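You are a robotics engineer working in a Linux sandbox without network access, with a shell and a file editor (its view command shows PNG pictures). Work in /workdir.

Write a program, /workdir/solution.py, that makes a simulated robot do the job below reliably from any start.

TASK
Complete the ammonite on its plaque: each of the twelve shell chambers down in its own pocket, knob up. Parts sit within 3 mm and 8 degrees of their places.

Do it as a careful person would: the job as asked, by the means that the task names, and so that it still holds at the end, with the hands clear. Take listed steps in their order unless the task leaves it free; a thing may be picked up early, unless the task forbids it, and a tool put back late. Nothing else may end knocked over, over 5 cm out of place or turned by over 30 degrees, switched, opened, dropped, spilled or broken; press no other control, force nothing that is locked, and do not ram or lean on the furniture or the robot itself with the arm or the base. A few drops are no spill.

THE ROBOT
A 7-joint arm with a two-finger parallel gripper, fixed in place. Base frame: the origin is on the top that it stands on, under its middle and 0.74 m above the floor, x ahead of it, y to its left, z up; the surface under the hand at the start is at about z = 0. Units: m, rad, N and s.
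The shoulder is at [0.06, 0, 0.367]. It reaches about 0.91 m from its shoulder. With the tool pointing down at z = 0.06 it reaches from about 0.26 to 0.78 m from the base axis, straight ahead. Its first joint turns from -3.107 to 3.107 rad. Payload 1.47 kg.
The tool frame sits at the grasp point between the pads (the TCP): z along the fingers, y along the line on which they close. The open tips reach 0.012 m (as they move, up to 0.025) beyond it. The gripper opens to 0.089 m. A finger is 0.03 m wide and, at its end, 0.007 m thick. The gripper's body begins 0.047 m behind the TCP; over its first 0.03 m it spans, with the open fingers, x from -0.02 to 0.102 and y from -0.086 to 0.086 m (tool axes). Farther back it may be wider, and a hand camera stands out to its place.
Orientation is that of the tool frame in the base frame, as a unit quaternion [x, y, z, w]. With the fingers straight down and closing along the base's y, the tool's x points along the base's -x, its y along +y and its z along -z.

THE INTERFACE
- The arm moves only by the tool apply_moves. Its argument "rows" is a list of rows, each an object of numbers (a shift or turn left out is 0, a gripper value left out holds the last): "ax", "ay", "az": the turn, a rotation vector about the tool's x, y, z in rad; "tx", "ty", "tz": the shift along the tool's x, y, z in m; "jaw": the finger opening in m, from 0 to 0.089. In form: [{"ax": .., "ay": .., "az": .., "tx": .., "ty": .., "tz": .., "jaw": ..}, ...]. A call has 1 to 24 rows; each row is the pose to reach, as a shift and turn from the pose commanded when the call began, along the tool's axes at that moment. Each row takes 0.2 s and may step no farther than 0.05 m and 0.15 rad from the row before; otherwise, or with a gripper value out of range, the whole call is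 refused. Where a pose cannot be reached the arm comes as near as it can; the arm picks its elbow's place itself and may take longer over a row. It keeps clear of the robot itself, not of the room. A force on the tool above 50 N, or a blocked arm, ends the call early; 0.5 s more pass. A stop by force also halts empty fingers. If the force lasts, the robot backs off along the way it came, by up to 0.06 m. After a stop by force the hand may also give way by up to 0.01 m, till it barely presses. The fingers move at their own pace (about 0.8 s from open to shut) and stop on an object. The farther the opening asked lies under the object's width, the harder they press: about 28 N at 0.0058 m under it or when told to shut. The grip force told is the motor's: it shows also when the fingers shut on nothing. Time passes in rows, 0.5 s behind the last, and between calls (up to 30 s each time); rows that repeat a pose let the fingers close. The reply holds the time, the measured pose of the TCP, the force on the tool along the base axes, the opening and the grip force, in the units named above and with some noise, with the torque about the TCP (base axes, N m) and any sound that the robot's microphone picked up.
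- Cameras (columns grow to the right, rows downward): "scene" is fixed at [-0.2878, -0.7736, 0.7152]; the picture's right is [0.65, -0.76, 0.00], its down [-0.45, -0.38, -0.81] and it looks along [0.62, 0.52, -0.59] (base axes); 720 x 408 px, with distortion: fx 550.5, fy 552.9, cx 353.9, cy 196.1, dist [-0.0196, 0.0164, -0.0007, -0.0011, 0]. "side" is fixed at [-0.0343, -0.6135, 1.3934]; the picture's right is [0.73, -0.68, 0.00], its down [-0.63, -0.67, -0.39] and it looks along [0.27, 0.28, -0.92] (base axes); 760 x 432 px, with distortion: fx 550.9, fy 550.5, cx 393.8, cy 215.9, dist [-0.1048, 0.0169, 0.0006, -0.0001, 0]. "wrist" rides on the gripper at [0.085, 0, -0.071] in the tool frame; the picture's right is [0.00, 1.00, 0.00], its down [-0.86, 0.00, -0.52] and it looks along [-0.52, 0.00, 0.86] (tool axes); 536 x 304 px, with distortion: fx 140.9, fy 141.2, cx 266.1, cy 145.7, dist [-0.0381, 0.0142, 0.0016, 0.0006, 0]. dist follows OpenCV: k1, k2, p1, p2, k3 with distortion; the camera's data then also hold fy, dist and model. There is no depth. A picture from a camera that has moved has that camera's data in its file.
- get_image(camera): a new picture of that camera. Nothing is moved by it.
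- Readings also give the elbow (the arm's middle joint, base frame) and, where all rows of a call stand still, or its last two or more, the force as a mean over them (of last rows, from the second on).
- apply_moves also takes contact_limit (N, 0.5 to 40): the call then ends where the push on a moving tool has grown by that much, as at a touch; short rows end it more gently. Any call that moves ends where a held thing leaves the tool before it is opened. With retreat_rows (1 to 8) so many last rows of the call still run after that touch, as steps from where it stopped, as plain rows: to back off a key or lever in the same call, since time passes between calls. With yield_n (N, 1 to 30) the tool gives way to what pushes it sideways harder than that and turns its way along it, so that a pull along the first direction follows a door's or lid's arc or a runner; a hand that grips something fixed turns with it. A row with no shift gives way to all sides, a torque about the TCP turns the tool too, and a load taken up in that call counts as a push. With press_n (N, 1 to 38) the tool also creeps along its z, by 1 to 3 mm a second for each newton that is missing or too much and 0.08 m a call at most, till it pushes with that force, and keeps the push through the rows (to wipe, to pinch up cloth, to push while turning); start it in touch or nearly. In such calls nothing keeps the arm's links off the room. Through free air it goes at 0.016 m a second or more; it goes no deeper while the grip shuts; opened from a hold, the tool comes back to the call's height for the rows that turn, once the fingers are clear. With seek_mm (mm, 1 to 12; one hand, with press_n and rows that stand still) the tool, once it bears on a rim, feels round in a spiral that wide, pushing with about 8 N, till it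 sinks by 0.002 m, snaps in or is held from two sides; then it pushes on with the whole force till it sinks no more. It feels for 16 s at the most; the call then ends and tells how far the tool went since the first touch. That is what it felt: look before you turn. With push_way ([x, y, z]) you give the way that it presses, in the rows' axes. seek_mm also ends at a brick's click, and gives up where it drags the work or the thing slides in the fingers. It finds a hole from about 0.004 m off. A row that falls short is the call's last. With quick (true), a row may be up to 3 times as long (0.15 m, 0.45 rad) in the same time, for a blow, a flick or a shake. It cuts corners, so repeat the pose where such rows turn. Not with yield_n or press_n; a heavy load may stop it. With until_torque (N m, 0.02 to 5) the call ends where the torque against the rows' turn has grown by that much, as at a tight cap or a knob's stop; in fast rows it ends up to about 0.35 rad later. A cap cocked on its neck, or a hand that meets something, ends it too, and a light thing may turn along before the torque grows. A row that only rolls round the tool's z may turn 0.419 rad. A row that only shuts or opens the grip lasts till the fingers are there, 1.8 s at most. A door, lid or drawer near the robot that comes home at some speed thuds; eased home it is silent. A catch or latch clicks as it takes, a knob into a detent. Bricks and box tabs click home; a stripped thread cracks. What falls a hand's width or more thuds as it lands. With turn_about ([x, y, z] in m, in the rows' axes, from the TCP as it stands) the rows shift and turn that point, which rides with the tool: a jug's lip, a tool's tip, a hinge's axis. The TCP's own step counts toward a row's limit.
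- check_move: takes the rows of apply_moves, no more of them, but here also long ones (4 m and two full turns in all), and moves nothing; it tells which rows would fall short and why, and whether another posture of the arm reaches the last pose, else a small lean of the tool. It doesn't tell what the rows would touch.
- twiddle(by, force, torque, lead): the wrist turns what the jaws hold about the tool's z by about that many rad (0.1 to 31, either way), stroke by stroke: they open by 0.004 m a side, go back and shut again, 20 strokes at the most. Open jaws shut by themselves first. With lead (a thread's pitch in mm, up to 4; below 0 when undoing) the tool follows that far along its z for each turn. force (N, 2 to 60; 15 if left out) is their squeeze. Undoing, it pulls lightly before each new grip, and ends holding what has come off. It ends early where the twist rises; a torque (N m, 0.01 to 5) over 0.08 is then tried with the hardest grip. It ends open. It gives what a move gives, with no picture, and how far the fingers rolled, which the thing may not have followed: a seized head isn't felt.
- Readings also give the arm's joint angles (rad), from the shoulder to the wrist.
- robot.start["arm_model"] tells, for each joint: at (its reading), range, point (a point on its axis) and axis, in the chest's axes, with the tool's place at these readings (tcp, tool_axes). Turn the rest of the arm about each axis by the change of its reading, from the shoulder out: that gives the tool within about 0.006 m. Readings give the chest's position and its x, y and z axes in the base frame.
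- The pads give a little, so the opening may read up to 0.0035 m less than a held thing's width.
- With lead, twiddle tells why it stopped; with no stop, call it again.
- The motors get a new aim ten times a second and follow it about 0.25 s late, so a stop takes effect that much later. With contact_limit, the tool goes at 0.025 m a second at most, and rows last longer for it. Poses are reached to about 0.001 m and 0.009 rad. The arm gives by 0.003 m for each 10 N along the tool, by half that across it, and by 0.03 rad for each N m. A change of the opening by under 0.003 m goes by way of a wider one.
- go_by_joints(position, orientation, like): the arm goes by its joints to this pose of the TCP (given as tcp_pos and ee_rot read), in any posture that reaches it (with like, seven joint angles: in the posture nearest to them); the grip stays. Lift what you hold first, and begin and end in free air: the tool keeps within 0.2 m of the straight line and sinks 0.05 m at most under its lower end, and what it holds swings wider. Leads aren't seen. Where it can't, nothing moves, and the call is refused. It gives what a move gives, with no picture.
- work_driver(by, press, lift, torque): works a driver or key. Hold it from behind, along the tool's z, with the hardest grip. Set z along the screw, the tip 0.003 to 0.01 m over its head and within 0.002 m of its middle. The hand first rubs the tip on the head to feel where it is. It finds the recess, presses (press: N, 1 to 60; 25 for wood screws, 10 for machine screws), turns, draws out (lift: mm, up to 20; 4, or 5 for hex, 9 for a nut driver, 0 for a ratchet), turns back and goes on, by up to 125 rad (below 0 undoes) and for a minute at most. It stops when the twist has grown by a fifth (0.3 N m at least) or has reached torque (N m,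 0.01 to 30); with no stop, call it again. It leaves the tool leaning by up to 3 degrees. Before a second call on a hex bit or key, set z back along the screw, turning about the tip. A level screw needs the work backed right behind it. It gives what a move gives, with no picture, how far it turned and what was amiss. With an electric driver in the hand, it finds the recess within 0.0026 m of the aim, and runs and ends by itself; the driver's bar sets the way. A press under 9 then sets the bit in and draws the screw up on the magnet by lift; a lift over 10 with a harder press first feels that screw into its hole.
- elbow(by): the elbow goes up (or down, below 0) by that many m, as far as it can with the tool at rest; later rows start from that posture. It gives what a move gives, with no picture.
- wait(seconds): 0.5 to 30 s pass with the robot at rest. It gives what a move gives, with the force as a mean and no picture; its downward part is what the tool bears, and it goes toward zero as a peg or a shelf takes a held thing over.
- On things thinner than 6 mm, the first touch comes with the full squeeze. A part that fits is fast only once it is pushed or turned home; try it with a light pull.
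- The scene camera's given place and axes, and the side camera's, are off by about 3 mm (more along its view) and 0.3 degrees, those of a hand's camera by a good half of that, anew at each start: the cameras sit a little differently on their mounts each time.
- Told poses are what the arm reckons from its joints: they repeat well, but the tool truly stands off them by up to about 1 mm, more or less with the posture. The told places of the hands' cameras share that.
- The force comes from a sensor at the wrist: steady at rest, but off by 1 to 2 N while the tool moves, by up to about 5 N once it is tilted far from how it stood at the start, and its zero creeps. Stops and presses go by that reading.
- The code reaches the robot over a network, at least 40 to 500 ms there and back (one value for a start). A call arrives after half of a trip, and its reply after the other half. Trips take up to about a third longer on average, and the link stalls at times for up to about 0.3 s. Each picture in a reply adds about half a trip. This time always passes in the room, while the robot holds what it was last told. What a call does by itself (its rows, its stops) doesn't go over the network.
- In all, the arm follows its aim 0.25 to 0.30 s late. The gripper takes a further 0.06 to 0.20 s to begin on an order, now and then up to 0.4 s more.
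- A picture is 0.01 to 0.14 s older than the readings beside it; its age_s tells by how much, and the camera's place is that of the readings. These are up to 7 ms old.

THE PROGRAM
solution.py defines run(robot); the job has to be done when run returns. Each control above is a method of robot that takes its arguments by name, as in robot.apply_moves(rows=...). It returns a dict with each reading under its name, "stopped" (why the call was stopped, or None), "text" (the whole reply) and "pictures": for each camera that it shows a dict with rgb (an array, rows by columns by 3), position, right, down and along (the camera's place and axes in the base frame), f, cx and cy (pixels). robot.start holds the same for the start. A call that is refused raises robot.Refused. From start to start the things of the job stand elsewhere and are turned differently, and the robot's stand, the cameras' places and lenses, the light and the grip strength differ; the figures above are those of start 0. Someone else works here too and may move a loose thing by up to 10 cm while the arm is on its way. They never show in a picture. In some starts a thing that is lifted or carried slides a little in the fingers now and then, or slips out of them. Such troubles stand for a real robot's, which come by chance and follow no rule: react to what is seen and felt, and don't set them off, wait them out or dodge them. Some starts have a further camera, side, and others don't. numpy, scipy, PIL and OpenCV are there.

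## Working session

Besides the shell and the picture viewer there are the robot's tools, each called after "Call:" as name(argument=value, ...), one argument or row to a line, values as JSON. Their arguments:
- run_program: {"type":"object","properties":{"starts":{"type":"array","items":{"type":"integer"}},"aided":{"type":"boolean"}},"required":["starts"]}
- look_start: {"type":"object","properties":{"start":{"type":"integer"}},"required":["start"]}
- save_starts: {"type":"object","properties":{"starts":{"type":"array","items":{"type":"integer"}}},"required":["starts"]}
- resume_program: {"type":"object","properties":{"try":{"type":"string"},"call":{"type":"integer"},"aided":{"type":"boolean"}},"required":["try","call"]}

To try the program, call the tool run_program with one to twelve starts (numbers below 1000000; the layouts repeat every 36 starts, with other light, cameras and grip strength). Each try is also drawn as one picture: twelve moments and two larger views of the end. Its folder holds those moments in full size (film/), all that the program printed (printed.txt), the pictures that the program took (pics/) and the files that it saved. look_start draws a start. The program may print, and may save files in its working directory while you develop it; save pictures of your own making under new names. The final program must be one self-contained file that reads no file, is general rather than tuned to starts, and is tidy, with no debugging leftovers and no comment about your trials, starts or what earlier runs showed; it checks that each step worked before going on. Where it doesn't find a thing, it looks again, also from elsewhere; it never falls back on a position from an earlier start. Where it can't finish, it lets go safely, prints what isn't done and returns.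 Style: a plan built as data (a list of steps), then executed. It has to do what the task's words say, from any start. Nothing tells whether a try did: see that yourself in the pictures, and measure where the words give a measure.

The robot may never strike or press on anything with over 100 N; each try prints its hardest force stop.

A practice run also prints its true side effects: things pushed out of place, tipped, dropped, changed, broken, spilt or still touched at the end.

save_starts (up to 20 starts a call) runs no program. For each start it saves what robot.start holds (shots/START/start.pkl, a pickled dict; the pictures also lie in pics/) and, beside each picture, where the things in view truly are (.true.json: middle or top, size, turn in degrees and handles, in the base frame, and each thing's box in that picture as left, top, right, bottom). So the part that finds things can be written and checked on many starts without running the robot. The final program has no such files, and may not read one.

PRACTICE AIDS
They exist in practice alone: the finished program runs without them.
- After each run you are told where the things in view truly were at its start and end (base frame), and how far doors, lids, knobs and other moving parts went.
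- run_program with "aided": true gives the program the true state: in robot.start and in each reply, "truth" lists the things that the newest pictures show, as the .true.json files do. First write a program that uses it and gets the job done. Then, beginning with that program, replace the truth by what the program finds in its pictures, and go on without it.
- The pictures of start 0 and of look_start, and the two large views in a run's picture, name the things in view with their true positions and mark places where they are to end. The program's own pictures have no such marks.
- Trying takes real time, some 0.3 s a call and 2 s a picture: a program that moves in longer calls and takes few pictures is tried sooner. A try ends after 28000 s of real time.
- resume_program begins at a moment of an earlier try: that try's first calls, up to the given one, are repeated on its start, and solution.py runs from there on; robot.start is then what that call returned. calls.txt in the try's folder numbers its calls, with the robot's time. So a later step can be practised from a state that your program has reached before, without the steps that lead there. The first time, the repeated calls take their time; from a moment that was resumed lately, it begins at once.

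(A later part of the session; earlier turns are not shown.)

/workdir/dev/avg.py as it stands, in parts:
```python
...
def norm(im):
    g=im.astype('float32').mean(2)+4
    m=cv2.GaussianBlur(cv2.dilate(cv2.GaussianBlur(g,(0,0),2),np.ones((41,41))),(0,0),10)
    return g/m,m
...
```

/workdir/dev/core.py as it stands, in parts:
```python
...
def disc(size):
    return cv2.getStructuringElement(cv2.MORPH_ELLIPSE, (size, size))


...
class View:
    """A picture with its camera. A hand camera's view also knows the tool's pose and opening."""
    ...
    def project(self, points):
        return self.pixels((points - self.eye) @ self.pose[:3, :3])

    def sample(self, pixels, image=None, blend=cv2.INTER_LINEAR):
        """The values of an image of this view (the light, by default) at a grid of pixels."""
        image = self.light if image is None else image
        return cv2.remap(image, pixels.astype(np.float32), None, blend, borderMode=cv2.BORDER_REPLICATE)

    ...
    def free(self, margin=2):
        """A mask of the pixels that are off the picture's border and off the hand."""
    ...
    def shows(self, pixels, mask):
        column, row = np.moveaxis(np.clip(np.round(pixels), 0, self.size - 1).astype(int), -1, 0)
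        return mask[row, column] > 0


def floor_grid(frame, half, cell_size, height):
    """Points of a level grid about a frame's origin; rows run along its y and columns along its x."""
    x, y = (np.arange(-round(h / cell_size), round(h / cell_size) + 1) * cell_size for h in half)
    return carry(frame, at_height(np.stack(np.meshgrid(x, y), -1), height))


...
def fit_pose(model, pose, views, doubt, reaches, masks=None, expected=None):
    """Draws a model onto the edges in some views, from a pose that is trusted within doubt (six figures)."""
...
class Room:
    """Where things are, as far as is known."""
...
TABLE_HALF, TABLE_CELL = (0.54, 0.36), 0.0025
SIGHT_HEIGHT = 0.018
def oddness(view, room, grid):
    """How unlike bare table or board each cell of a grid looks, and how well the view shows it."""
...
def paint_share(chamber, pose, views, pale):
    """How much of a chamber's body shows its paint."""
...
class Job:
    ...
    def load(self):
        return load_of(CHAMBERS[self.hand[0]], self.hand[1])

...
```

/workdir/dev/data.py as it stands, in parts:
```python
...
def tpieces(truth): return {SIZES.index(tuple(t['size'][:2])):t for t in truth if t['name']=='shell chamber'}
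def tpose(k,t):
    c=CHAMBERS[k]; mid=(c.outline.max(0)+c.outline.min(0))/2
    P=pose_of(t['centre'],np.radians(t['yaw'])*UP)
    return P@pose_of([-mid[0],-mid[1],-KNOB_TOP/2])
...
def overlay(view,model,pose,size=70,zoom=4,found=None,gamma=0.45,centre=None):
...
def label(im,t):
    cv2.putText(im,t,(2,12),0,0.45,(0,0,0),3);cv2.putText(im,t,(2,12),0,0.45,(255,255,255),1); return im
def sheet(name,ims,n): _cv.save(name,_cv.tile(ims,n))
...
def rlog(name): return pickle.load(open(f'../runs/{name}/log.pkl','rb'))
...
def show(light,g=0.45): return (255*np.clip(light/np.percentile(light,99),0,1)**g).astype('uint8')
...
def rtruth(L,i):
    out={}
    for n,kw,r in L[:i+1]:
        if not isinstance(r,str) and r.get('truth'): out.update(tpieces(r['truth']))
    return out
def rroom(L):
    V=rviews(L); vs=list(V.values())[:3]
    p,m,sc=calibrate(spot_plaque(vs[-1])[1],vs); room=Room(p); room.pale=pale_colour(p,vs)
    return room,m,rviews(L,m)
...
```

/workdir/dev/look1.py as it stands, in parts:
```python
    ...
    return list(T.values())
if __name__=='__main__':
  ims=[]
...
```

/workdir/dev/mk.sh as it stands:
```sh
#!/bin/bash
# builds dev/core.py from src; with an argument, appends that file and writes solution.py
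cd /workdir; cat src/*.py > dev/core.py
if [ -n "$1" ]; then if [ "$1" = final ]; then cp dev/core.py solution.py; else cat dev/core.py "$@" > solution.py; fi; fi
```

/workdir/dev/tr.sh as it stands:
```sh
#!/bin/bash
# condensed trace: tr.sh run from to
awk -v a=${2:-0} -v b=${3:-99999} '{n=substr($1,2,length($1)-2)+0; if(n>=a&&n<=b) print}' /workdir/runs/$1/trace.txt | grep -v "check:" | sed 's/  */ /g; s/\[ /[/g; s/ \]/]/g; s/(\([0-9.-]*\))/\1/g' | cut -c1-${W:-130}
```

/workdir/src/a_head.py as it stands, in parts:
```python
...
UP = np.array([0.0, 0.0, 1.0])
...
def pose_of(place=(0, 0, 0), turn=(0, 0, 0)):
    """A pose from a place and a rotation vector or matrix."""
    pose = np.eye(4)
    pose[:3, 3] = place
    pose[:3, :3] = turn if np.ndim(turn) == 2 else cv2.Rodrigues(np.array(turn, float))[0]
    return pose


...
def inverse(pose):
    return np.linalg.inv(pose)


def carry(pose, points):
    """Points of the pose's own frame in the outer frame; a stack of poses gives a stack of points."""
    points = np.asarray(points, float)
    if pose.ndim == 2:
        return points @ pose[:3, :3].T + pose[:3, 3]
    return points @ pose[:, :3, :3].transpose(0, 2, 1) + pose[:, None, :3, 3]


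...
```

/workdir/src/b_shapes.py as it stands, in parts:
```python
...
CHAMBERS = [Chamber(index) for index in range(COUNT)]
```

```bash
cd /workdir; for s in 39 54 59 64; do echo "== $s"; grep -E "inspect|found|about" runs/011_start$s/trace.txt | head -48 | sed 's/  */ /g' | cut -c1-120; done | head -120
```

```text
== 39
[41] inspect [ 0.49 -0.39] 2 [(0, (0.82), 109), (0, (0.47), 7), (0, (0.46), 14)]
[41] found 0 [ 493.17 -387.92 14.45] -145 109
[47] inspect [ 0.43 -0.53] 2 [(9, (0.89), 1), (9, (0.47), 2), (9, (0.47), 1)]
[47] found 9 [ 443.63 -536.48 9. ] -116 1
[53] inspect [ 0.26 -0.54] 2 [(7, (0.91), 0), (3, (0.58), 1), (3, (0.52), 2)]
[53] found 7 [ 265.01 -541.34 9. ] 175 0
[59] inspect [ 0.17 -0.6 ] 2 [(3, (0.86), 27), (3, (0.59), 19), (3, (0.58), 29)]
[59] found 3 [ 167.66 -594.78 6.72] 49 27
[66] inspect [ 0.18 -0.41] 2 [(10, (0.86), 2), (6, (0.46), 1), (9, (0.46), 7)]
[66] found 10 [ 179.23 -413.78 9. ] -2 2
[73] inspect [0.19 0. ] 2 [(8, (0.38), 26), (8, (0.37), 2), (8, (0.34), 21)]
[76] inspect [0.19 0. ] 3 [(8, (0.23), 26), (8, (0.22), 1), (4, (0.2), 128)]
[85] inspect [0.18 0.11] 2 [(4, (0.87), 1), (4, (0.66), 5), (0, (0.61), 1)]
[85] found 4 [184.72 105.24 9. ] 151 1
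[91] inspect [0.37 0.05] 2 [(6, (0.91), 1), (6, (0.57), 2), (2, (0.57), 2)]
[91] found 6 [371.81 47.63 9. ] 79 1
[97] inspect [0.49 0.02] 2 [(11, (0.88), 7), (7, (0.47), 4), (11, (0.46), 4)]
[97] found 11 [477.59 11.38 7.74] 155 7
[104] inspect [ 0.49 -0.11] 2 [(2, (0.87), 17), (2, (0.67), 25), (2, (0.63), 15)]
[104] found 2 [ 473.42 -109.95 6.51] 105 17
[110] inspect [ 0.49 -0.28] 2 [(5, (0.83), 9), (1, (0.5), 4), (1, (0.5), 2)]
[110] found 5 [ 479.54 -286.83 6.63] -127 9
[116] inspect [-0.04 -0.13] 2 [(5, (0.39), 128), (9, (0.38), 131), (9, (0.36), 130)]
[119] inspect [-0.04 -0.13] 3 [(5, (0.3), 130), (1, (0.29), 123), (5, (0.26), 134)]
[126] inspect [0.32 0.27] 2 [(6, (0.31), 121), (2, (0.26), 25), (6, (0.25), 90)]
[132] inspect [ 0.07 -0.12] 2 [(5, (0.26), 32), (1, (0.17), 35), (9, (0.15), 141)]
[139] inspect [ 0.44 -0.06] 2 [(5, (0.25), 89), (5, (0.16), 89), (1, (0.16), 111)]
[148] inspect [0.11 0.26] 2 [(1, (0.27), 100), (9, (0.15), 147), (5, (0.15), 12)]
[165] about None [((0.69), array([ 0.3 , -0.23])), ((0.67), array([ 0.31, -0.21])), ((0.66), array([ 0.31, -0.21]))]
[179] inspect [ 0.3 -0.23] 2 [(1, (0.63), 12), (1, (0.61), 1), (1, (0.59), 16)]
[183] inspect [ 0.3 -0.23] 3 [(1, (0.61), 1), (1, (0.6), 1), (1, (0.6), 8)]
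[187] inspect [ 0.3 -0.23] 4 [(1, (0.57), 14), (1, (0.57), 1), (1, (0.56), 11)]
[191] inspect [ 0.3 -0.23] 5 [(1, (0.56), 13), (1, (0.56), 3), (1, (0.53), 0)]
[191] found 1 [ 303.68 -229.07 28.28] 180 13
[230] inspect [0.24 0.01] 2 [(8, (0.83), 1), (4, (0.5), 2), (4, (0.49), 1)]
[230] found 8 [241.29 7.48 9. ] -176 1
[248] inspect [ 0.34 -0.45] 2 [(0, (0.83), 1), (0, (0.59), 2), (0, (0.59), 4)]
[248] found 0 [ 339.71 -448.93 9. ] 169 1
[275] inspect [ 0.3 -0.23] 2 [(1, (0.67), 27), (1, (0.58), 13), (1, (0.57), 6)]
[278] inspect [ 0.3 -0.23] 3 [(1, (0.58), 2), (1, (0.57), 14), (1, (0.56), 12)]
[281] inspect [ 0.3 -0.23] 4 [(1, (0.58), 12), (1, (0.57), 2), (1, (0.57), 4)]
[285] inspect [ 0.3 -0.23] 5 [(1, (0.55), 14), (1, (0.52), 1), (5, (0.52), 1)]
[285] found 1 [ 300.72 -231.29 28.61] 170 14
[299] inspect [ 0.3 -0.23] 2 [(1, (0.53), 1), (1, (0.52), 14), (1, (0.51), 5)]
[302] inspect [ 0.3 -0.23] 3 [(1, (0.61), 4), (1, (0.57), 3), (1, (0.54), 1)]
[305] inspect [ 0.3 -0.23] 4 [(1, (0.58), 4), (1, (0.54), 13), (1, (0.54), 3)]
[308] inspect [ 0.3 -0.23] 5 [(1, (0.58), 2), (1, (0.54), 3), (1, (0.54), 12)]
[308] found 1 [ 301.58 -229.28 24.37] 170 2
== 54
[42] inspect [ 0.44 -0.23] 2 [(1, (0.29), 129), (1, (0.28), 125), (5, (0.27), 126)]
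[49] inspect [ 0.4 -0.06] 2 [(11, (0.79), 1), (9, (0.37), 2), (7, (0.37), 7)]
[49] found 11 [409.1 -66.84 9. ] -8 1
[56] inspect [ 0.32 -0.07] 2 [(8, (0.84), 1), (4, (0.4), 4), (8, (0.38), 2)]
[56] found 8 [316.14 -64.85 9. ] 74 1
[63] inspect [0.37 0.02] 2 [(4, (0.83), 1), (0, (0.6), 4), (2, (0.56), 4)]
[63] found 4 [367.07 17.44 9. ] 144 1
[69] inspect [ 0.5 -0.02] 2 [(6, (0.7), 0), (6, (0.7), 0), (6, (0.7), 0)]
[69] found 6 [500.92 -17.66 0. ] -108 0
[75] inspect [0.22 0.07] 2 [(2, (0.81), 1), (1, (0.65), 5), (1, (0.58), 3)]
[75] found 2 [217.66 75.73 9. ] -112 1
[82] inspect [ 0.15 -0.52] 2 [(10, (0.75), 1), (9, (0.43), 5), (6, (0.39), 2)]
[82] found 10 [ 144.88 -521.26 9. ] 43 1
[88] inspect [ 0.26 -0.53] 2 [(9, (0.76), 1), (9, (0.36), 1), (9, (0.35), 3)]
[88] found 9 [ 256.23 -533.35 9. ] 82 1
[94] inspect [ 0.29 -0.67] 2 [(5, (0.88), 1), (5, (0.55), 2), (5, (0.52), 4)]
[94] found 5 [ 292.51 -671.58 9. ] 162 1
[100] inspect [ 0.48 -0.61] 2 [(7, (0.86), 15), (3, (0.49), 7), (7, (0.49), 5)]
[100] found 7 [ 474.72 -601.4 5.88] -132 15
[107] inspect [0.32 0.18] 2 [(6, (0.31), 139), (6, (0.28), 128), (6, (0.26), 121)]
[114] inspect [ 0.17 -0.68] 2 [(0, (0.72), 1), (0, (0.46), 2), (0, (0.45), 3)]
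[114] found 0 [ 172.65 -685. 9. ] -95 1
[120] inspect [ 0.11 -0.44] 2 [(3, (0.69), 21), (3, (0.61), 26), (3, (0.49), 3)]
[120] found 3 [ 118.54 -442.79 6.61] 133 21
[127] inspect [-0.06 -0.13] 2 [(5, (0.38), 130), (5, (0.3), 123), (5, (0.28), 137)]
[130] inspect [-0.06 -0.13] 3 [(5, (0.31), 129), (5, (0.28), 136), (1, (0.24), 117)]
[137] inspect [0.37 0.14] 2 [(10, (0.4), 156), (4, (0.38), 131), (8, (0.38), 146)]
[140] inspect [0.37 0.14] 3 [(4, (0.33), 131), (0, (0.33), 14), (10, (0.32), 144)]
[150] inspect [0.16 0.01] 2 [(1, (0.46), 32), (5, (0.41), 32), (9, (0.37), 32)]
[153] inspect [0.16 0.01] 3 [(9, (0.21), 28), (5, (0.21), 21), (9, (0.21), 32)]
[159] inspect [0.15 0.04] 2 [(5, (0.3), 28), (9, (0.29), 29), (5, (0.28), 29)]
[169] about None [((0.71), array([ 0.29, -0.29])), ((0.69), array([ 0.29, -0.34])), ((0.68), array([ 0.3 , -0.31]))]
[175] inspect [ 0.29 -0.29] 2 [(1, (0.66), 6), (1, (0.61), 12), (1, (0.58), 117)]
[178] inspect [ 0.29 -0.29] 3 [(1, (0.59), 5), (1, (0.58), 12), (1, (0.58), 16)]
[181] inspect [ 0.29 -0.29] 4 [(1, (0.6), 15), (1, (0.58), 11), (1, (0.57), 2)]
[185] inspect [ 0.29 -0.29] 5 [(1, (0.58), 12), (1, (0.57), 4), (1, (0.55), 10)]
[185] found 1 [ 289.44 -289.1 27.58] -122 12
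[204] inspect [ 0.4 -0.5] 2 [(0, (0.71), 1), (0, (0.47), 6), (1, (0.45), 4)]
[204] found 0 [ 395.11 -498.09 9. ] 51 1
[221] inspect [ 0.4 -0.5] 2 [(2, (0.54), 2), (2, (0.53), 2), (2, (0.48), 6)]
[224] inspect [ 0.4 -0.5] 3 [(0, (0.66), 1), (2, (0.49), 2), (0, (0.47), 1)]
[224] found 0 [ 395.42 -498.45 9. ] -32 1
[242] inspect [ 0.4 -0.5] 2 [(0, (0.93), 0), (0, (0.64), 2), (2, (0.6), 2)]
[242] found 0 [ 396.51 -499.73 9. ] -138 0
[260] inspect [ 0.4 -0.5] 2 [(0, (0.72), 1), (2, (0.49), 5), (2, (0.47), 2)]
[260] found 0 [ 396.47 -499.6 9. ] -80 1
[277] inspect [ 0.4 -0.5] 2 [(0, (0.86), 0), (0, (0.74), 6), (0, (0.65), 5)]
[277] found 0 [ 395.42 -499.07 9. ] 150 0
== 59
[46] inspect [ 0.49 -0.32] 2 [(3, (0.74), 90), (3, (0.59), 91), (9, (0.52), 89)]
[46] found 3 [ 485.39 -315.29 13.48] 18 90
[52] inspect [ 0.41 -0.47] 2 [(9, (0.89), 2), (5, (0.46), 9), (5, (0.44), 1)]
[52] found 9 [ 415.38 -465.56 9. ] 47 2
[58] inspect [ 0.42 -0.56] 2 [(10, (0.84), 1), (6, (0.45), 2), (2, (0.43), 2)]
[58] found 10 [ 423.33 -564.92 9. ] 50 1
[64] inspect [ 0.2 -0.61] 2 [(7, (0.35), 3), (3, (0.31), 24), (3, (0.31), 20)]
[67] inspect [ 0.2 -0.61] 3 [(5, (0.31), 89), (1, (0.21), 30), (5, (0.2), 5)]
[75] inspect [ 0.52 -0.27] 2 [(5, (0.78), 0), (1, (0.44), 4), (1, (0.43), 5)]
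[75] found 5 [ 539.69 -255.97 0. ] 33 0
[82] inspect [ 0.45 -0.09] 2 [(6, (0.46), 0), (6, (0.41), 4), (2, (0.33), 18)]
[86] inspect [ 0.45 -0.09] 3 [(6, (0.52), 1), (6, (0.51), 0), (6, (0.43), 4)]
[89] inspect [ 0.45 -0.09] 4 [(6, (0.61), 1), (6, (0.6), 1), (2, (0.44), 13)]
[89] found 6 [452.07 -91.84 9. ] 12 1
[96] inspect [0.45 0.05] 2 [(2, (0.9), 1), (2, (0.62), 2), (2, (0.6), 3)]
[96] found 2 [447.36 47.08 9. ] -136 1
[103] inspect [0.38 0.02] 2 [(4, (0.96), 1), (0, (0.61), 0), (4, (0.61), 4)]
[103] found 4 [376.99 23.25 9. ] 105 1
[109] inspect [0.34 0.11] 2 [(11, (0.94), 1), (10, (0.51), 1), (7, (0.51), 2)]
[109] found 11 [336.01 115.3 9. ] -89 1
[116] inspect [ 0.18 -0.05] 2 [(8, (0.9), 1), (4, (0.58), 2), (4, (0.55), 2)]
```

```bash
cd /workdir/dev; ./mk.sh; cat > mkset2.py <<'E'
import sys
from data import *
# compact copies of the run logs: pictures + readings + truth
for s in sys.argv[1:]:
    L=rlog(s)
    print(s,len(L), L[0][2].keys() if s==sys.argv[1] else '')
    if s==sys.argv[1]:
        for t in L[0][2]['truth'][:20]: print(t)
E
python mkset2.py 011_start54 | cut -c1-260
```

```text
011_start54 926 dict_keys(['stopped', 'text', 'clock', 'tcp_pos', 'ee_rot', 'wrist_force', 'torque', 'gripper_width', 'grip_force', 'joint angles', 'elbow', 'chest position', 'chest axes', 'truth', 'pictures', 'arm_model'])
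{'name': 'shell chamber', 'centre': [0.174, -0.684, 0.024], 'size': [0.031, 0.027, 0.029], 'yaw': -95.0, 'tilt': 0, 'foot_top_z': [0.009, 0.038]}
{'name': 'shell chamber', 'centre': [0.451, -0.235, 0.024], 'size': [0.03, 0.026, 0.029], 'yaw': -86.0, 'tilt': 0, 'foot_top_z': [0.009, 0.038]}
{'name': 'shell chamber', 'centre': [0.215, 0.076, 0.024], 'size': [0.032, 0.033, 0.029], 'yaw': -112.0, 'tilt': 0, 'foot_top_z': [0.009, 0.038]}
{'name': 'shell chamber', 'centre': [0.115, -0.444, 0.021], 'size': [0.033, 0.04, 0.029], 'yaw': 130.0, 'tilt': 22, 'foot_top_z': [-0.003, 0.044]}
{'name': 'shell chamber', 'centre': [0.365, 0.018, 0.024], 'size': [0.035, 0.036, 0.029], 'yaw': 143.0, 'tilt': 0, 'foot_top_z': [0.009, 0.038]}
{'name': 'shell chamber', 'centre': [0.289, -0.673, 0.024], 'size': [0.046, 0.042, 0.029], 'yaw': 162.0, 'tilt': 0, 'foot_top_z': [0.009, 0.038]}
{'name': 'shell chamber', 'centre': [0.501, -0.017, 0.015], 'size': [0.05, 0.039, 0.029], 'yaw': -108.0, 'tilt': 0, 'foot_top_z': [0.0, 0.029]}
{'name': 'shell chamber', 'centre': [0.485, -0.604, 0.018], 'size': [0.046, 0.048, 0.029], 'yaw': -131.0, 'tilt': 17, 'foot_top_z': [-0.005, 0.042]}
{'name': 'shell chamber', 'centre': [0.313, -0.064, 0.024], 'size': [0.053, 0.061, 0.029], 'yaw': 74.0, 'tilt': 0, 'foot_top_z': [0.009, 0.038]}
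{'name': 'shell chamber', 'centre': [0.259, -0.533, 0.024], 'size': [0.05, 0.06, 0.029], 'yaw': 82.0, 'tilt': 0, 'foot_top_z': [0.009, 0.038]}
{'name': 'shell chamber', 'centre': [0.143, -0.53, 0.024], 'size': [0.063, 0.06, 0.029], 'yaw': 43.0, 'tilt': 0, 'foot_top_z': [0.009, 0.038]}
{'name': 'shell chamber', 'centre': [0.407, -0.066, 0.024], 'size': [0.078, 0.066, 0.029], 'yaw': -8.0, 'tilt': 0, 'foot_top_z': [0.009, 0.038]}
{'name': 'ammonite plaque', 'centre': [0.285, -0.3, 0.02], 'size': [0.26, 0.25, 0.022], 'yaw': -90.0, 'tilt': 0, 'foot_top_z': [0.009, 0.031]}
{'name': 'fossil project board', 'centre': [0.295, -0.3, 0.005], 'size': [0.78, 0.34, 0.009], 'yaw': -90.0, 'tilt': 0, 'foot_top_z': [0.0, 0.009]}
```

```bash
cd /workdir/dev; cat > t_c1.py <<'E'
from data import *
ims=[]
for s,k,calls in (('54',1,(0,45)),('39',1,(0,60)),('59',1,(0,80)),('64',5,(0,120))):
    L=rlog('011_start'+s); room,m,V=rroom(L)
    t=rtruth(L,130)[k]; P=tpose(k,t)
    print(s,t,room.pale, carry(inverse(room.plaque),P[:3,3]))
    c=[]
    for i,v in V.items():
        if i>calls[1]: break
        px=v.project(P[:3,3]+[0,0,0.01])
        if v.shows(px[None],v.free(6))[0]: c.append((np.linalg.norm(v.eye-P[:3,3]),i))
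    c.sort()
    for d,i in c[:5]:
        f=fit_pose(CHAMBERS[k],P,[V[i]],[0.002]*3+[0.01]*3,(3,2,1.5))
        ims.append(label(overlay(V[i],None,P,size=80,zoom=3),'%s #%d d%.2f s%.2f p%.2f'%(s,i,d,f.score,paint_share(CHAMBERS[k],f.pose,[V[i]],room.pale))))
    ims+= [np.zeros_like(ims[0])]*(5-len(c[:5]))
    del L,V
sheet('c1.png',ims,5)
E
OMP_NUM_THREADS=1 python t_c1.py; cat cv.py
```

```text
54 {'name': 'shell chamber', 'centre': [0.435, -0.143, 0.024], 'size': [0.03, 0.026, 0.029], 'yaw': -68.0, 'tilt': 0, 'foot_top_z': [0.009, 0.038]} [0.07 0.05 0.03] [-0.16  0.15  0.01]
39 {'name': 'shell chamber', 'centre': [0.243, 0.187, 0.024], 'size': [0.03, 0.026, 0.029], 'yaw': -20.0, 'tilt': 0, 'foot_top_z': [0.009, 0.038]} [0.02 0.02 0.01] [-0.39 -0.04  0.01]
59 {'name': 'shell chamber', 'centre': [0.485, -0.178, 0.015], 'size': [0.03, 0.026, 0.029], 'yaw': -130.0, 'tilt': 0, 'foot_top_z': [0.0, 0.029]} [0.05 0.04 0.02] [-0.07  0.2   0.  ]
64 {'name': 'shell chamber', 'centre': [0.571, 0.362, 0.024], 'size': [0.046, 0.042, 0.029], 'yaw': 98.0, 'tilt': 0, 'foot_top_z': [0.009, 0.038]} [0.09 0.07 0.05] [0.22 0.07 0.01]
import numpy as np, cv2, pickle
from scipy.spatial.transform import Rotation as Rot
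class Cam:
    def __init__(s,p):
        s.C=np.array(p['position'],float); R=np.array([p['right'],p['down'],p['along']],float)
        u,_,v=np.linalg.svd(R); s.R=u@v
        s.f=np.array([p['f'],p.get('fy',p['f'])]); s.c=np.array([p['cx'],p['cy']]); s.d=np.array(p.get('dist',np.zeros(5)),float); s.rgb=p['rgb']
    def proj(s,P):
        q=(np.asarray(P,float)-s.C)@s.R.T
        z=np.maximum(q[...,2],1e-4); x=q[...,0]/z; y=q[...,1]/z
        r2=np.minimum(x*x+y*y,8); k1,k2,p1,p2,k3=s.d
        g=1+r2*(k1+r2*(k2+r2*k3))
        return np.stack([x*g+2*p1*x*y+p2*(r2+2*x*x),y*g+p1*(r2+2*y*y)+2*p2*x*y],-1)*s.f+s.c
    def ray(s,uv):
        uv=np.asarray(uv,float); K=np.array([[s.f[0],0,s.c[0]],[0,s.f[1],s.c[1]],[0,0,1]])
        n=cv2.undistortPointsIter(uv.reshape(-1,1,2),K,s.d,None,None,(3,50,1e-8)).reshape(uv.shape)
        return np.concatenate([n,np.ones(n.shape[:-1]+(1,))],-1)@s.R
    def hit(s,uv,z):
        d=s.ray(uv); return s.C+d*((z-s.C[2])/d[...,2])[...,None]
def ortho(cam,c,yaw,z,half,res,img=None):
    n=int(round(2*half/res)); g=(np.arange(n)+.5)*res-half
    X,Y=np.meshgrid(g,-g); cs,sn=np.cos(yaw),np.sin(yaw)
    P=np.stack([c[0]+cs*X-sn*Y,c[1]+sn*X+cs*Y,np.full_like(X,z)],-1)
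    uv=cam.proj(P).astype('float32')
    return cv2.remap(cam.rgb if img is None else img,uv[...,0],uv[...,1],cv2.INTER_CUBIC)
def tile(ims,n):
    ims=list(ims)
    while len(ims)%n: ims.append(ims[0]*0)
    return np.vstack([np.hstack(ims[i:i+n]) for i in range(0,len(ims),n)])
def save(name,im,gamma=1):
    if gamma!=1: im=(255*(im/255.)**gamma).astype('uint8')
    cv2.imwrite('/workdir/view/'+name,im[...,::-1] if im.ndim==3 else im)
```

View /workdir/view/c1.png

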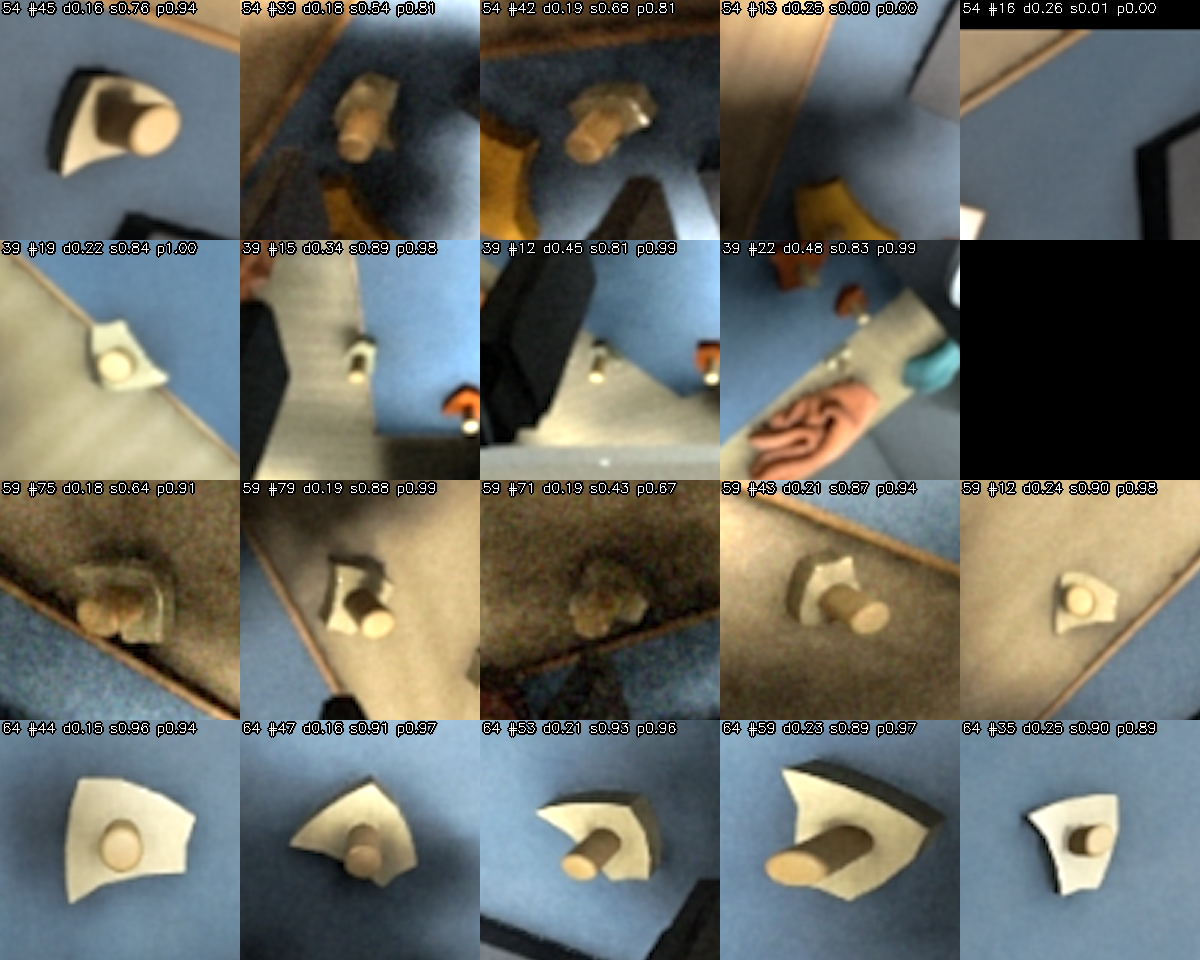

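```bash
cd /workdir; cat > dev/ev.sh <<'E'
#!/bin/bash
# events only
W=${W:-110} /workdir/dev/tr.sh $1 ${2:-0} ${3:-99999} | grep -E "found|SLIP|GRIP|STOPPED|about|aside|slid" 
E
chmod +x dev/ev.sh; W=100 dev/ev.sh 011_start64 0 520 | grep -v aside | head -50
```

```text
[41] found 2 [419.83 442.63 9.] -99 1
[47] found 5 [572.93 357.26 9.] 98 1
[53] found 10 [662.75 272.24 9.] 87 1
[59] found 7 [746.95 338.25 7.06] -159 15
[65] found 9 [582.06 139.31 9.] -1 1
[72] found 8 [425.99 62.48 0.] 23 1
[79] found 4 [158.22 271.72 9.] 59 1
[93] found 6 [109.15 423.48 9.] 43 2
[99] found 0 [728.2 252.91 9.] -116 1
[108] STOPPED: stopped in row 5: the arm was blocked (arm near the robot's body); the commanded pose
[112] STOPPED: stopped in row 4: the arm was blocked (arm near the robot's body); the commanded pose
[116] STOPPED: stopped in row 2: the arm was blocked (arm near the robot's body); the commanded pose
[120] STOPPED: stopped in row 8: the arm was blocked (arm near the robot's body); the commanded pose
[138] found 1 [-56.52 238.86 12.01] 2 90
[150] found 3 [564.62 472.43 6.03] -24 25
[206] about [[0.4113836560216759, 0.43787643762876577], [0.4922477098206382, 0.23950572773293852]] [
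[249] found 11 [72.79 260.83 9.] -89 0
[251] GRIP 0 slant 0 [10. 0. 36.88] cost 0.26 1.61 [0.71 0.37 0.08 0. 0. 2.48]
[264] GRIP 2 slant 0 [8. 0. 36.88] cost 0.04 1.62 [0.56 0.88 0.08 0. 0. 3.68]
[286] GRIP 3 slant 30 [-19.55 0. 36.85] cost 0.69 inf [0.7 0.77 0.09 0.07 -0.05 4.05]
[301] found 3 [550.55 246.02 9.] -91 2
[303] GRIP 3 slant 0 [12. -0. 36.88] cost 0.27 1.15 [0.54 0.45 0.08 0. 0. 4.07]
[316] GRIP 4 slant 0 [8. -0. 36.88] cost 0.02 1.37 [0.29 1.2 0.09 0. -0. 5.24]
[322] STOPPED: stopped in row 9: the held thing left the tool; the commanded pose is now the measure
[322] SLIPPED [352.3 223.9 95.8]
[338] found 5 [328.71 245.96 23.15] -93 2
[352] about [[0.19109160244967432, 0.26788195737544124]] [(0.52, array([0.33, 0.24])), (0.52, array(
[358] found 4 [204.26 265.88 23.38] 21 90
[360] GRIP 4 slant 90 [-27.1 0. 13.36] cost 0.71 inf [0.29 1.15 0.09 0.02 -0.05 5.2]
[377] found 4 [601.28 393.57 9.] -137 1
[379] GRIP 4 slant 0 [8. 0. 36.88] cost 0.14 1.58 [0.67 0.64 0.08 -0. -0. 1.15]
[392] GRIP 5 slant -0 [8. 0. 36.88] cost 0.55 inf [0.37 0.72 0.09 -0. 0.04 4.47]
[420] found 1 [550.82 245.43 9.] -54 3
[430] about [[0.5720009500129793, 0.35591075337920336], [0.6652304929704207, 0.2759360317281967], [0
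[449] found 5 [404.22 220.67 22.68] -1 4
[463] GRIP 5 slant 0 [8. -0. 36.88] cost 0.68 inf [0.4 0.58 0.09 -0.05 0.05 3.07]
[495] found 5 [403.81 219.79 24.19] 0 8
[507] GRIP 5 slant 15 [-14.94 -0. 37.65] cost 0.79 inf [0.41 0.58 0.09 0.09 -0.09 3.78]
```

```bash
cd /workdir/dev; cat > moves.py <<'E'
import sys
from data import *
# when the truth of a piece changes while it is not in the hand
for s in sys.argv[1:]:
    L=rlog(s); last={}; print('==',s)
    T=[t for t in L[0][2]['truth'] if t['name']=='ammonite plaque']
    P=pose_of([*T[0]['centre'][:2],0],np.radians(T[0]['yaw'])*UP) if T else None
    out={}
    for i,(n,kw,r) in enumerate(L):
        if isinstance(r,str) or not r.get('truth'): continue
        for t in r['truth']:
            if t['name']=='ammonite plaque': P=pose_of([*t['centre'][:2],0],np.radians(t['yaw'])*UP)
        for k,t in tpieces(r['truth']).items():
            c=np.array(t['centre'])
            if c[2]>0.06: continue
            if k not in last or np.linalg.norm(c-last[k])>0.006:
                seat=np.linalg.norm((tpose(k,t)[:3,3]-(P@CHAMBERS[k].seat)[:3,3]))<0.003 if P is not None else False
                out.setdefault(k,[]).append('#%d SEAT'%i if seat else '#%d(%d,%d,%d t%d)'%(i,*(c*1000),t['tilt']))
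                last[k]=c
    for k in sorted(out):
        if len(out[k])!=2 or 'SEAT' not in out[k][-1]: print(k,' '.join(out[k][:9]))
    del L
E
OMP_NUM_THREADS=1 python moves.py 011_start{39,40,43,44,46,54,55,59,61,64}; for s in 39 40 43 44 46 54 55 59 61 64; do echo $s $(grep SLIP ../runs/011_start$s/trace.txt | sed 's/  */ /g'); done
```

```text
== 011_start39
0 #0(505,-392,8 t107) #239(347,-462,26 t43) #240(341,-451,24 t0) #259 SEAT #844(196,-403,24 t1) #1001(273,-178,42 t1) #1020(198,-402,24 t0)
1 #0(243,187,24 t0)
2 #0(481,-108,19 t19) #487(299,-402,24 t4) #508 SEAT
3 #0(168,-603,19 t29) #520(297,-403,24 t3) #542(224,-195,44 t1)
4 #0(182,105,24 t0) #562(322,-136,41 t16) #608(297,-398,24 t1) #627 SEAT
5 #0(481,-291,20 t15) #643(296,-396,24 t1) #662(224,-259,46 t0) #675 SEAT
6 #0(374,47,24 t0) #688(243,-279,45 t0) #697 SEAT #698(244,-279,46 t0) #699 SEAT #700(244,-280,45 t0) #703 SEAT #707(396,117,24 t0) #734(243,-279,45 t1)
8 #0(186,-4,24 t0) #72(242,3,24 t0) #769 SEAT
11 #0(482,9,21 t10) #807(195,-405,24 t0) #826 SEAT
== 011_start40
0 #0(500,-346,9 t90) #153(194,-471,26 t29) #154(192,-463,24 t0) #173(295,-138,45 t1) #175 SEAT
1 #0(457,175,24 t0) #194(273,-129,45 t0) #210 SEAT
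3 #0(356,-484,24 t0) #245(196,-411,24 t0) #275(224,-145,44 t1) #279 SEAT
4 #0(402,42,24 t0) #294(216,-177,45 t0) #296 SEAT
5 #0(376,-342,24 t0) #307(301,-325,18 t119)
6 #0(301,218,24 t0) #664(396,167,24 t0) #1001(193,-409,24 t0) #1165(243,-229,45 t0) #1182(193,-409,24 t0) #1299(244,-228,45 t0) #1324(193,-409,24 t0)
9 #0(495,-246,15 t0)
11 #0(290,50,24 t0) #886(322,-97,45 t1) #888 SEAT
== 011_start43
0 #0(166,-666,11 t90) #144(195,-450,27 t24) #145(191,-442,24 t0) #165 SEAT
3 #0(77,-348,15 t0) #206(224,-245,45 t0) #209 SEAT
4 #0(254,117,24 t0) #228(217,-275,45 t0) #230 SEAT
10 #0(491,-550,19 t11) #321(194,-442,24 t0) #339(342,-235,45 t1) #341 SEAT
11 #0(489,-147,19 t10) #365(403,70,24 t0) #385 SEAT
== 011_start44
0 #0(399,-679,24 t0) #153(293,-289,44 t1) #154 SEAT
1 #0(228,125,9 t107)
3 #0(-4,-475,15 t0) #180(225,-295,45 t0) #181 SEAT
6 #0(428,14,24 t0) #227(244,-379,45 t0) #229 SEAT
10 #0(373,-530,24 t0) #283(342,-285,45 t0) #285 SEAT
11 #0(295,-109,24 t0) #298(322,-246,44 t0) #300 SEAT
== 011_start46
0 #0(215,-654,24 t0) #359 SEAT #373(396,-33,24 t3) #404(385,-153,24 t0) #862(196,-553,25 t7)
2 #0(501,-237,11 t113)
3 #0(459,-446,24 t0) #1210 SEAT #1305(398,-29,24 t1) #2256(392,-26,24 t0) #2517 SEAT
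4 #0(315,-149,24 t0) #76(338,-104,24 t0) #1222(306,-273,46 t0) #1264(399,-32,24 t0) #1286(217,-376,45 t0) #1289 SEAT #1659(391,-150,28 t15) #1680(399,-150,27 t13) #1707(390,-148,27 t10)
5 #0(448,-557,24 t0) #1412(222,-409,45 t0) #1414 SEAT
6 #0(452,-140,24 t0) #1427(244,-429,46 t0) #1429 SEAT
7 #0(143,-637,24 t0) #1442 SEAT #1975(390,-24,55 t13) #1995(295,-143,28 t12) #2024(399,-25,55 t8) #2044(202,-551,53 t5) #2048(402,-29,52 t4) #2053(391,-31,53 t2) #2057(393,-25,53 t2)
8 #0(230,-134,24 t0) #1458(323,-422,45 t0) #1469 SEAT
10 #0(214,-742,24 t0) #1498(342,-335,44 t0)
== 011_start54
0 #0(174,-684,24 t0) #195(395,-500,24 t1) #805(294,-290,46 t1) #809 SEAT #856(394,-101,24 t1)
1 #0(451,-235,24 t0) #38(435,-143,24 t0) #920 SEAT
2 #0(215,76,24 t0) #621(244,-281,45 t1) #623 SEAT
3 #0(115,-444,21 t22) #635(196,-623,24 t0) #654 SEAT
5 #0(289,-673,24 t0) #682(223,-359,44 t0) #684 SEAT
7 #0(485,-604,18 t17) #710(348,-626,24 t0) #728 SEAT
8 #0(313,-64,24 t0) #741(323,-372,44 t0) #743 SEAT
== 011_start55
0 #0(95,-340,11 t90) #286(347,-509,27 t29) #287(342,-500,24 t0) #304(294,-238,45 t0) #306 SEAT
1 #0(375,134,24 t0) #413(273,-230,45 t0) #415 SEAT
2 #0(343,84,24 t0) #430 SEAT #431(242,-232,46 t1) #444 SEAT #445(242,-233,46 t1) #449(390,72,24 t0) #479(243,-232,45 t1) #498(393,68,24 t0) #527 SEAT
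4 #0(240,53,24 t0) #557(218,-277,46 t1) #559 SEAT
5 #0(114,-465,21 t17) #572(200,-453,24 t2) #590 SEAT
6 #0(480,-137,20 t18) #602(198,-454,24 t2) #620 SEAT
7 #0(115,-571,21 t19) #632(192,-454,24 t1) #651 SEAT
8 #0(305,-68,24 t0) #72(339,-46,24 t0) #73(349,-40,24 t0) #74(370,-26,24 t0) #665(322,-322,44 t0)
9 #0(336,-654,21 t14) #679(198,-450,24 t1) #698 SEAT #707(341,-287,45 t2) #717(197,-452,26 t8) #744(343,-288,45 t0) #746 SEAT
11 #0(497,1,18 t10) #773(399,74,24 t0) #792(322,-196,45 t0) #801 SEAT
== 011_start59
0 #0(466,-390,24 t0) #273(294,-239,45 t1) #275 SEAT
1 #0(485,-178,15 t0)
3 #0(500,-315,13 t90) #538(294,-510,28 t30) #539(288,-505,24 t0) #557 SEAT
7 #0(203,-610,24 t0) #63(162,-544,24 t0) #612 SEAT
8 #0(186,-54,24 t0) #630 SEAT #702(239,-417,24 t0) #1047 SEAT
9 #0(417,-466,24 t0) #643(342,-289,45 t0) #645 SEAT
10 #0(421,-573,24 t0) #656(417,-401,31 t19)
11 #0(337,118,24 t0) #754(322,-196,44 t0)
== 011_start61
0 #0(193,-306,24 t0) #138(382,-368,34 t119)
1 #0(607,-455,24 t0) #195 SEAT #197(468,-273,46 t0) #198 SEAT #209(469,-271,46 t0) #210 SEAT #214(190,-395,24 t1) #244 SEAT
2 #0(698,-462,24 t0) #259(187,-398,24 t1) #286 SEAT
3 #0(265,-461,24 t0) #312(249,-444,24 t0) #342 SEAT
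4 #0(754,-182,24 t0)
5 #0(66,-385,24 t0) #391(392,-222,45 t0) #393 SEAT
6 #0(682,-320,24 t0) #455(127,-397,24 t1) #533 SEAT
9 #0(258,-310,24 t0) #611(189,-398,24 t0) #662(412,-342,45 t0) #664 SEAT
10 #0(402,-472,22 t16) #710(183,-395,24 t1) #737(190,-388,24 t0) #788 SEAT
11 #0(798,-290,24 t0)
== 011_start64
1 #0(-70,242,13 t90)
2 #0(416,442,24 t0) #272(330,242,45 t0) #281 SEAT #399(547,245,24 t0) #1077(327,268,46 t0) #1096(148,393,24 t1)
3 #0(563,478,19 t27) #293(550,247,24 t0) #311 SEAT
4 #0(158,275,24 t0) #322(190,268,25 t90) #368(610,393,29 t28) #369(602,390,24 t0) #387 SEAT
5 #0(571,362,24 t0)
6 #0(111,423,24 t0) #857(429,244,45 t0) #872 SEAT
7 #0(755,335,20 t16) #884(154,398,24 t2) #903(434,285,44 t0) #905 SEAT
9 #0(583,138,24 t0) #932(389,343,45 t1) #933 SEAT #941(389,343,45 t1) #942 SEAT #950(237,396,38 t0) #1012(149,398,24 t0) #1032 SEAT
11 #0(19,312,24 t0) #82(73,264,24 t0) #1058 SEAT
39 [562] SLIPPED [ 319.7 -186.4 132. ]
40 [307] SLIPPED [ 258.2 -271.6 137.1]
43
44
46 [404] SLIPPED [ 345.9 -224. 97.7] [1222] SLIPPED [ 265.7 -318.3 96. ] [2074] SLIPPED [ 400.5 -302.8 111.2] [2401] SLIPPED [ 358.2 -394.6 109. ]
54
55
59 [656] SLIPPED [ 386.2 -340.6 97.8] [702] SLIPPED [ 206.7 -435.3 100.9]
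61 [138] SLIPPED [ 351.6 -326.4 100.3] [312] SLIPPED [ 219.5 -425.2 97.3]
64 [322] SLIPPED [352.3 223.9 95.8] [950] SLIPPED [147.6 387.1 97.4]
```

```bash
cd /workdir/dev; cat > mksurv.py <<'E'
import sys
from data import *
# the first survey of each run, as plain data
for s in sys.argv[1:]:
    L=rlog(s); room,m,V=rroom(L)
    ids=list(V)[3:11]
    pics=[(L[i][2]['pictures']['wrist'],V[i].tool,V[i].jaw) for i in ids]
    tr=rtruth(L,ids[-1])
    for n,kw,r in L:
        if len(tr)==12: break
        if not isinstance(r,str) and r.get('truth'):
            for k,t in tpieces(r['truth']).items(): tr.setdefault(k,t)
    pickle.dump(dict(plaque=room.plaque,pale=room.pale,mount=m,pics=pics,truth=tr,start=L[0][2],cal=[(L[i][2]['pictures']['wrist'],V[i].tool,V[i].jaw) for i in list(V)[:3]]),open('/workdir/dev/sets/surv_%s.pkl'%s,'wb'))
    print(s,ids,len(tr))
    del L,V
E
mkdir -p sets; OMP_NUM_THREADS=1 python mksurv.py 011_start{39,40,43,44,46,54,55,59,61,64}; python - <<'E'
import pickle
d=pickle.load(open('/tmp/set3.pkl','rb')); print(type(d), d.keys() if hasattr(d,'keys') else len(d))
E
ls
```

```text
011_start39 [12, 15, 19, 22, 25, 29, 32, 35] 12
011_start40 [16, 20, 27, 30, 34, 38, 41, 44] 12
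011_start43 [12, 19, 23, 27, 30, 37, 41, 44] 12
011_start44 [13, 20, 24, 27, 30, 34, 37, 40] 12
011_start46 [13, 17, 20, 23, 27, 30, 33, 36] 12
011_start54 [13, 16, 20, 23, 26, 30, 33, 36] 12
011_start55 [16, 19, 23, 27, 30, 37, 41, 44] 12
011_start59 [12, 15, 19, 23, 26, 33, 37, 40] 12
011_start61 [14, 17, 20, 23, 26, 29, 32, 36] 12
011_start64 [13, 16, 19, 22, 25, 29, 32, 35] 12
<class 'dict'> dict_keys(['plaque', 'mount', 'pviews', 'survey', 'truth', 'close'])
T.npy
T2.npy
avg.py
ba.py
ba2.py
bap.py
core.py
cv.py
data.py
ev.sh
fit2.py
fitT.py
geo.py
lib0.py
lib1.py
list.py
look1.py
look2.py
look3.py
look4.py
m2.py
mk.sh
mkset2.py
mksurv.py
mount.py
moves.py
p0.pkl
p1_1.0.pkl
p1_2.2.pkl
prep.py
rec.py
sets
t1.py
t2.py
t3.py
t_c1.py
t_cal.py
t_col.py
t_fit.py
t_gr.py
t_pl.py
t_rec.py
t_shape.py
t_spot.py
tail.py
tr.sh
x_aided.py
x_post.py
x_survey.py
```

```bash
cd /workdir/dev; cat t_spot.py | head -40; cat prep.py | head -30; python - <<'E'
import pickle
d=pickle.load(open('/tmp/set3.pkl','rb')); print(type(d['survey'][0]), len(d['survey']), type(d['pviews'][0]), type(d['close']), type(d['truth']))
E
cat > t_spot2.py <<'E'
import sys,glob
from data import *
def load(f):
    d=pickle.load(open(f,'rb')); room=Room(d['plaque']); room.pale=d['pale']
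    return room,[View(p,t,j,d['mount']) for p,t,j in d['pics']],d['truth']
if __name__=='__main__':
  ims=[]
  for s in sys.argv[1:]:
    room,views,truth=load(f'sets/surv_011_start{s}.pkl')
    grid = floor_grid(room.board, TABLE_HALF, TABLE_CELL, SIGHT_HEIGHT)
    odd, weight = np.array([oddness(view, room, grid) for view in views]).swapaxes(0, 1)
    blur = lambda image: cv2.GaussianBlur(np.float32(image), (0, 0), 3.5)
    total = weight.sum(0)
    trust = np.minimum(total / (blur(total) + 0.02), 1)
    fused = blur(trust * (odd * weight).sum(0) / (total + 0.03)) / (blur(trust) + 0.1)
    salience = cv2.GaussianBlur(cv2.morphologyEx(fused, cv2.MORPH_TOPHAT, disc(31)), (0, 0), 2)
    col=sum(v.sample(v.project(grid))*w[...,None]**3 for v,w in zip(views,weight))/((weight**3).sum(0)[...,None]+1e-9)
    a=show(col); b=np.repeat(np.uint8(np.clip(salience/0.1,0,1)*255)[...,None],3,2)
    for k,t in truth.items():
        p=carry(inverse(room.board),t['centre'])[:2]/TABLE_CELL+np.array(grid.shape[1::-1])/2
        cv2.circle(b,tuple(p.astype(int).tolist()),14,(255,0,0) if k%4==1 else (0,255,0),1)
    ims+=[a,b,np.repeat(np.uint8(np.clip((odd*weight).sum(0)/(total+0.03)/0.3,0,1)*255)[...,None],3,2)]
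  sheet('sp.png',ims,3)
E
OMP_NUM_THREADS=1 python t_spot2.py 39 59 46
```

```text
from data import *
ims=[]
for s in SETS:
    d=dset(s); t0=time.time(); P=spot_things(d['survey']+d['pviews'],d['plaque']); f,sal,val=spot_things.maps
    C={k:np.array(t['centre']) for k,t in d['truth'].items()}
    o=''
    for p,v in zip(P[:20],val):
        k=min(C,key=lambda k:np.linalg.norm(C[k][:2]-p[:2])); e=np.linalg.norm(C[k][:2]-p[:2])
        l=carry(inverse(d['plaque']),p)
        o+=f' {k}:{v*100:.0f}/{e*1000:.0f}' if e<0.035 else f' ({l[0]:.2f},{l[1]:.2f}):{v*100:.0f}'
    print(s,len(C),len(P),'%.1fs'%(time.time()-t0),o)
    ims.append(label(np.repeat((np.clip(f[::-1]/0.3,0,1)*255).astype('uint8')[...,None],3,2).copy(),str(s)))
sheet('sv.png',ims,4)
from data import *
import glob,os
D={}
for d in sorted(glob.glob('../runs/00[67]_*')):
    s=int(d.split('start')[1]); L=rlog(os.path.basename(d)); o=pickle.load(open(d+'/out.pkl','rb'))
    def view(i,m):
        r=[x for x in L[:i] if x[0]=='apply_moves'][-1][2]; p=L[i][2]['pictures']['wrist']
        return View(p,pose_of(r['tcp_pos'],camera_pose(p)[:3,:3]@CAMERA_IN_TOOL[:3,:3].T),r['gripper_width'],m)
    I=[i for i,x in enumerate(L) if x[0]=='get_image'][:3]; V=[view(i,CAMERA_IN_TOOL) for i in I]
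    lk,p=spot_plaque(V[0]); p,m,sc=calibrate(p,V); print(s,'%.2f %.2f'%(lk,sc),p[:2,3]*1000,np.degrees(yaw_of(p)).round(2),difference(m,CAMERA_IN_TOOL)*1000)
    T={}
    for i,*_ in o['survey']: T.update(tpieces(L[i][2]['truth']))
    close={}
    for i,_,_,k in o['close']:
        k=SIZES.index(k[:2]); close.setdefault(k,[]).append((view(i,m),tpieces(L[i][2]['truth']).get(k)))
    D[s]=dict(plaque=p,mount=m,pviews=V,survey=[view(i,m) for i,*_ in o['survey']],truth=T,close=close)
    pickle.dump(D[s],open(f'/tmp/set{s}.pkl','wb')); D={}
<class 'core.View'> 8 <class 'core.View'> <class 'dict'> <class 'dict'>
```

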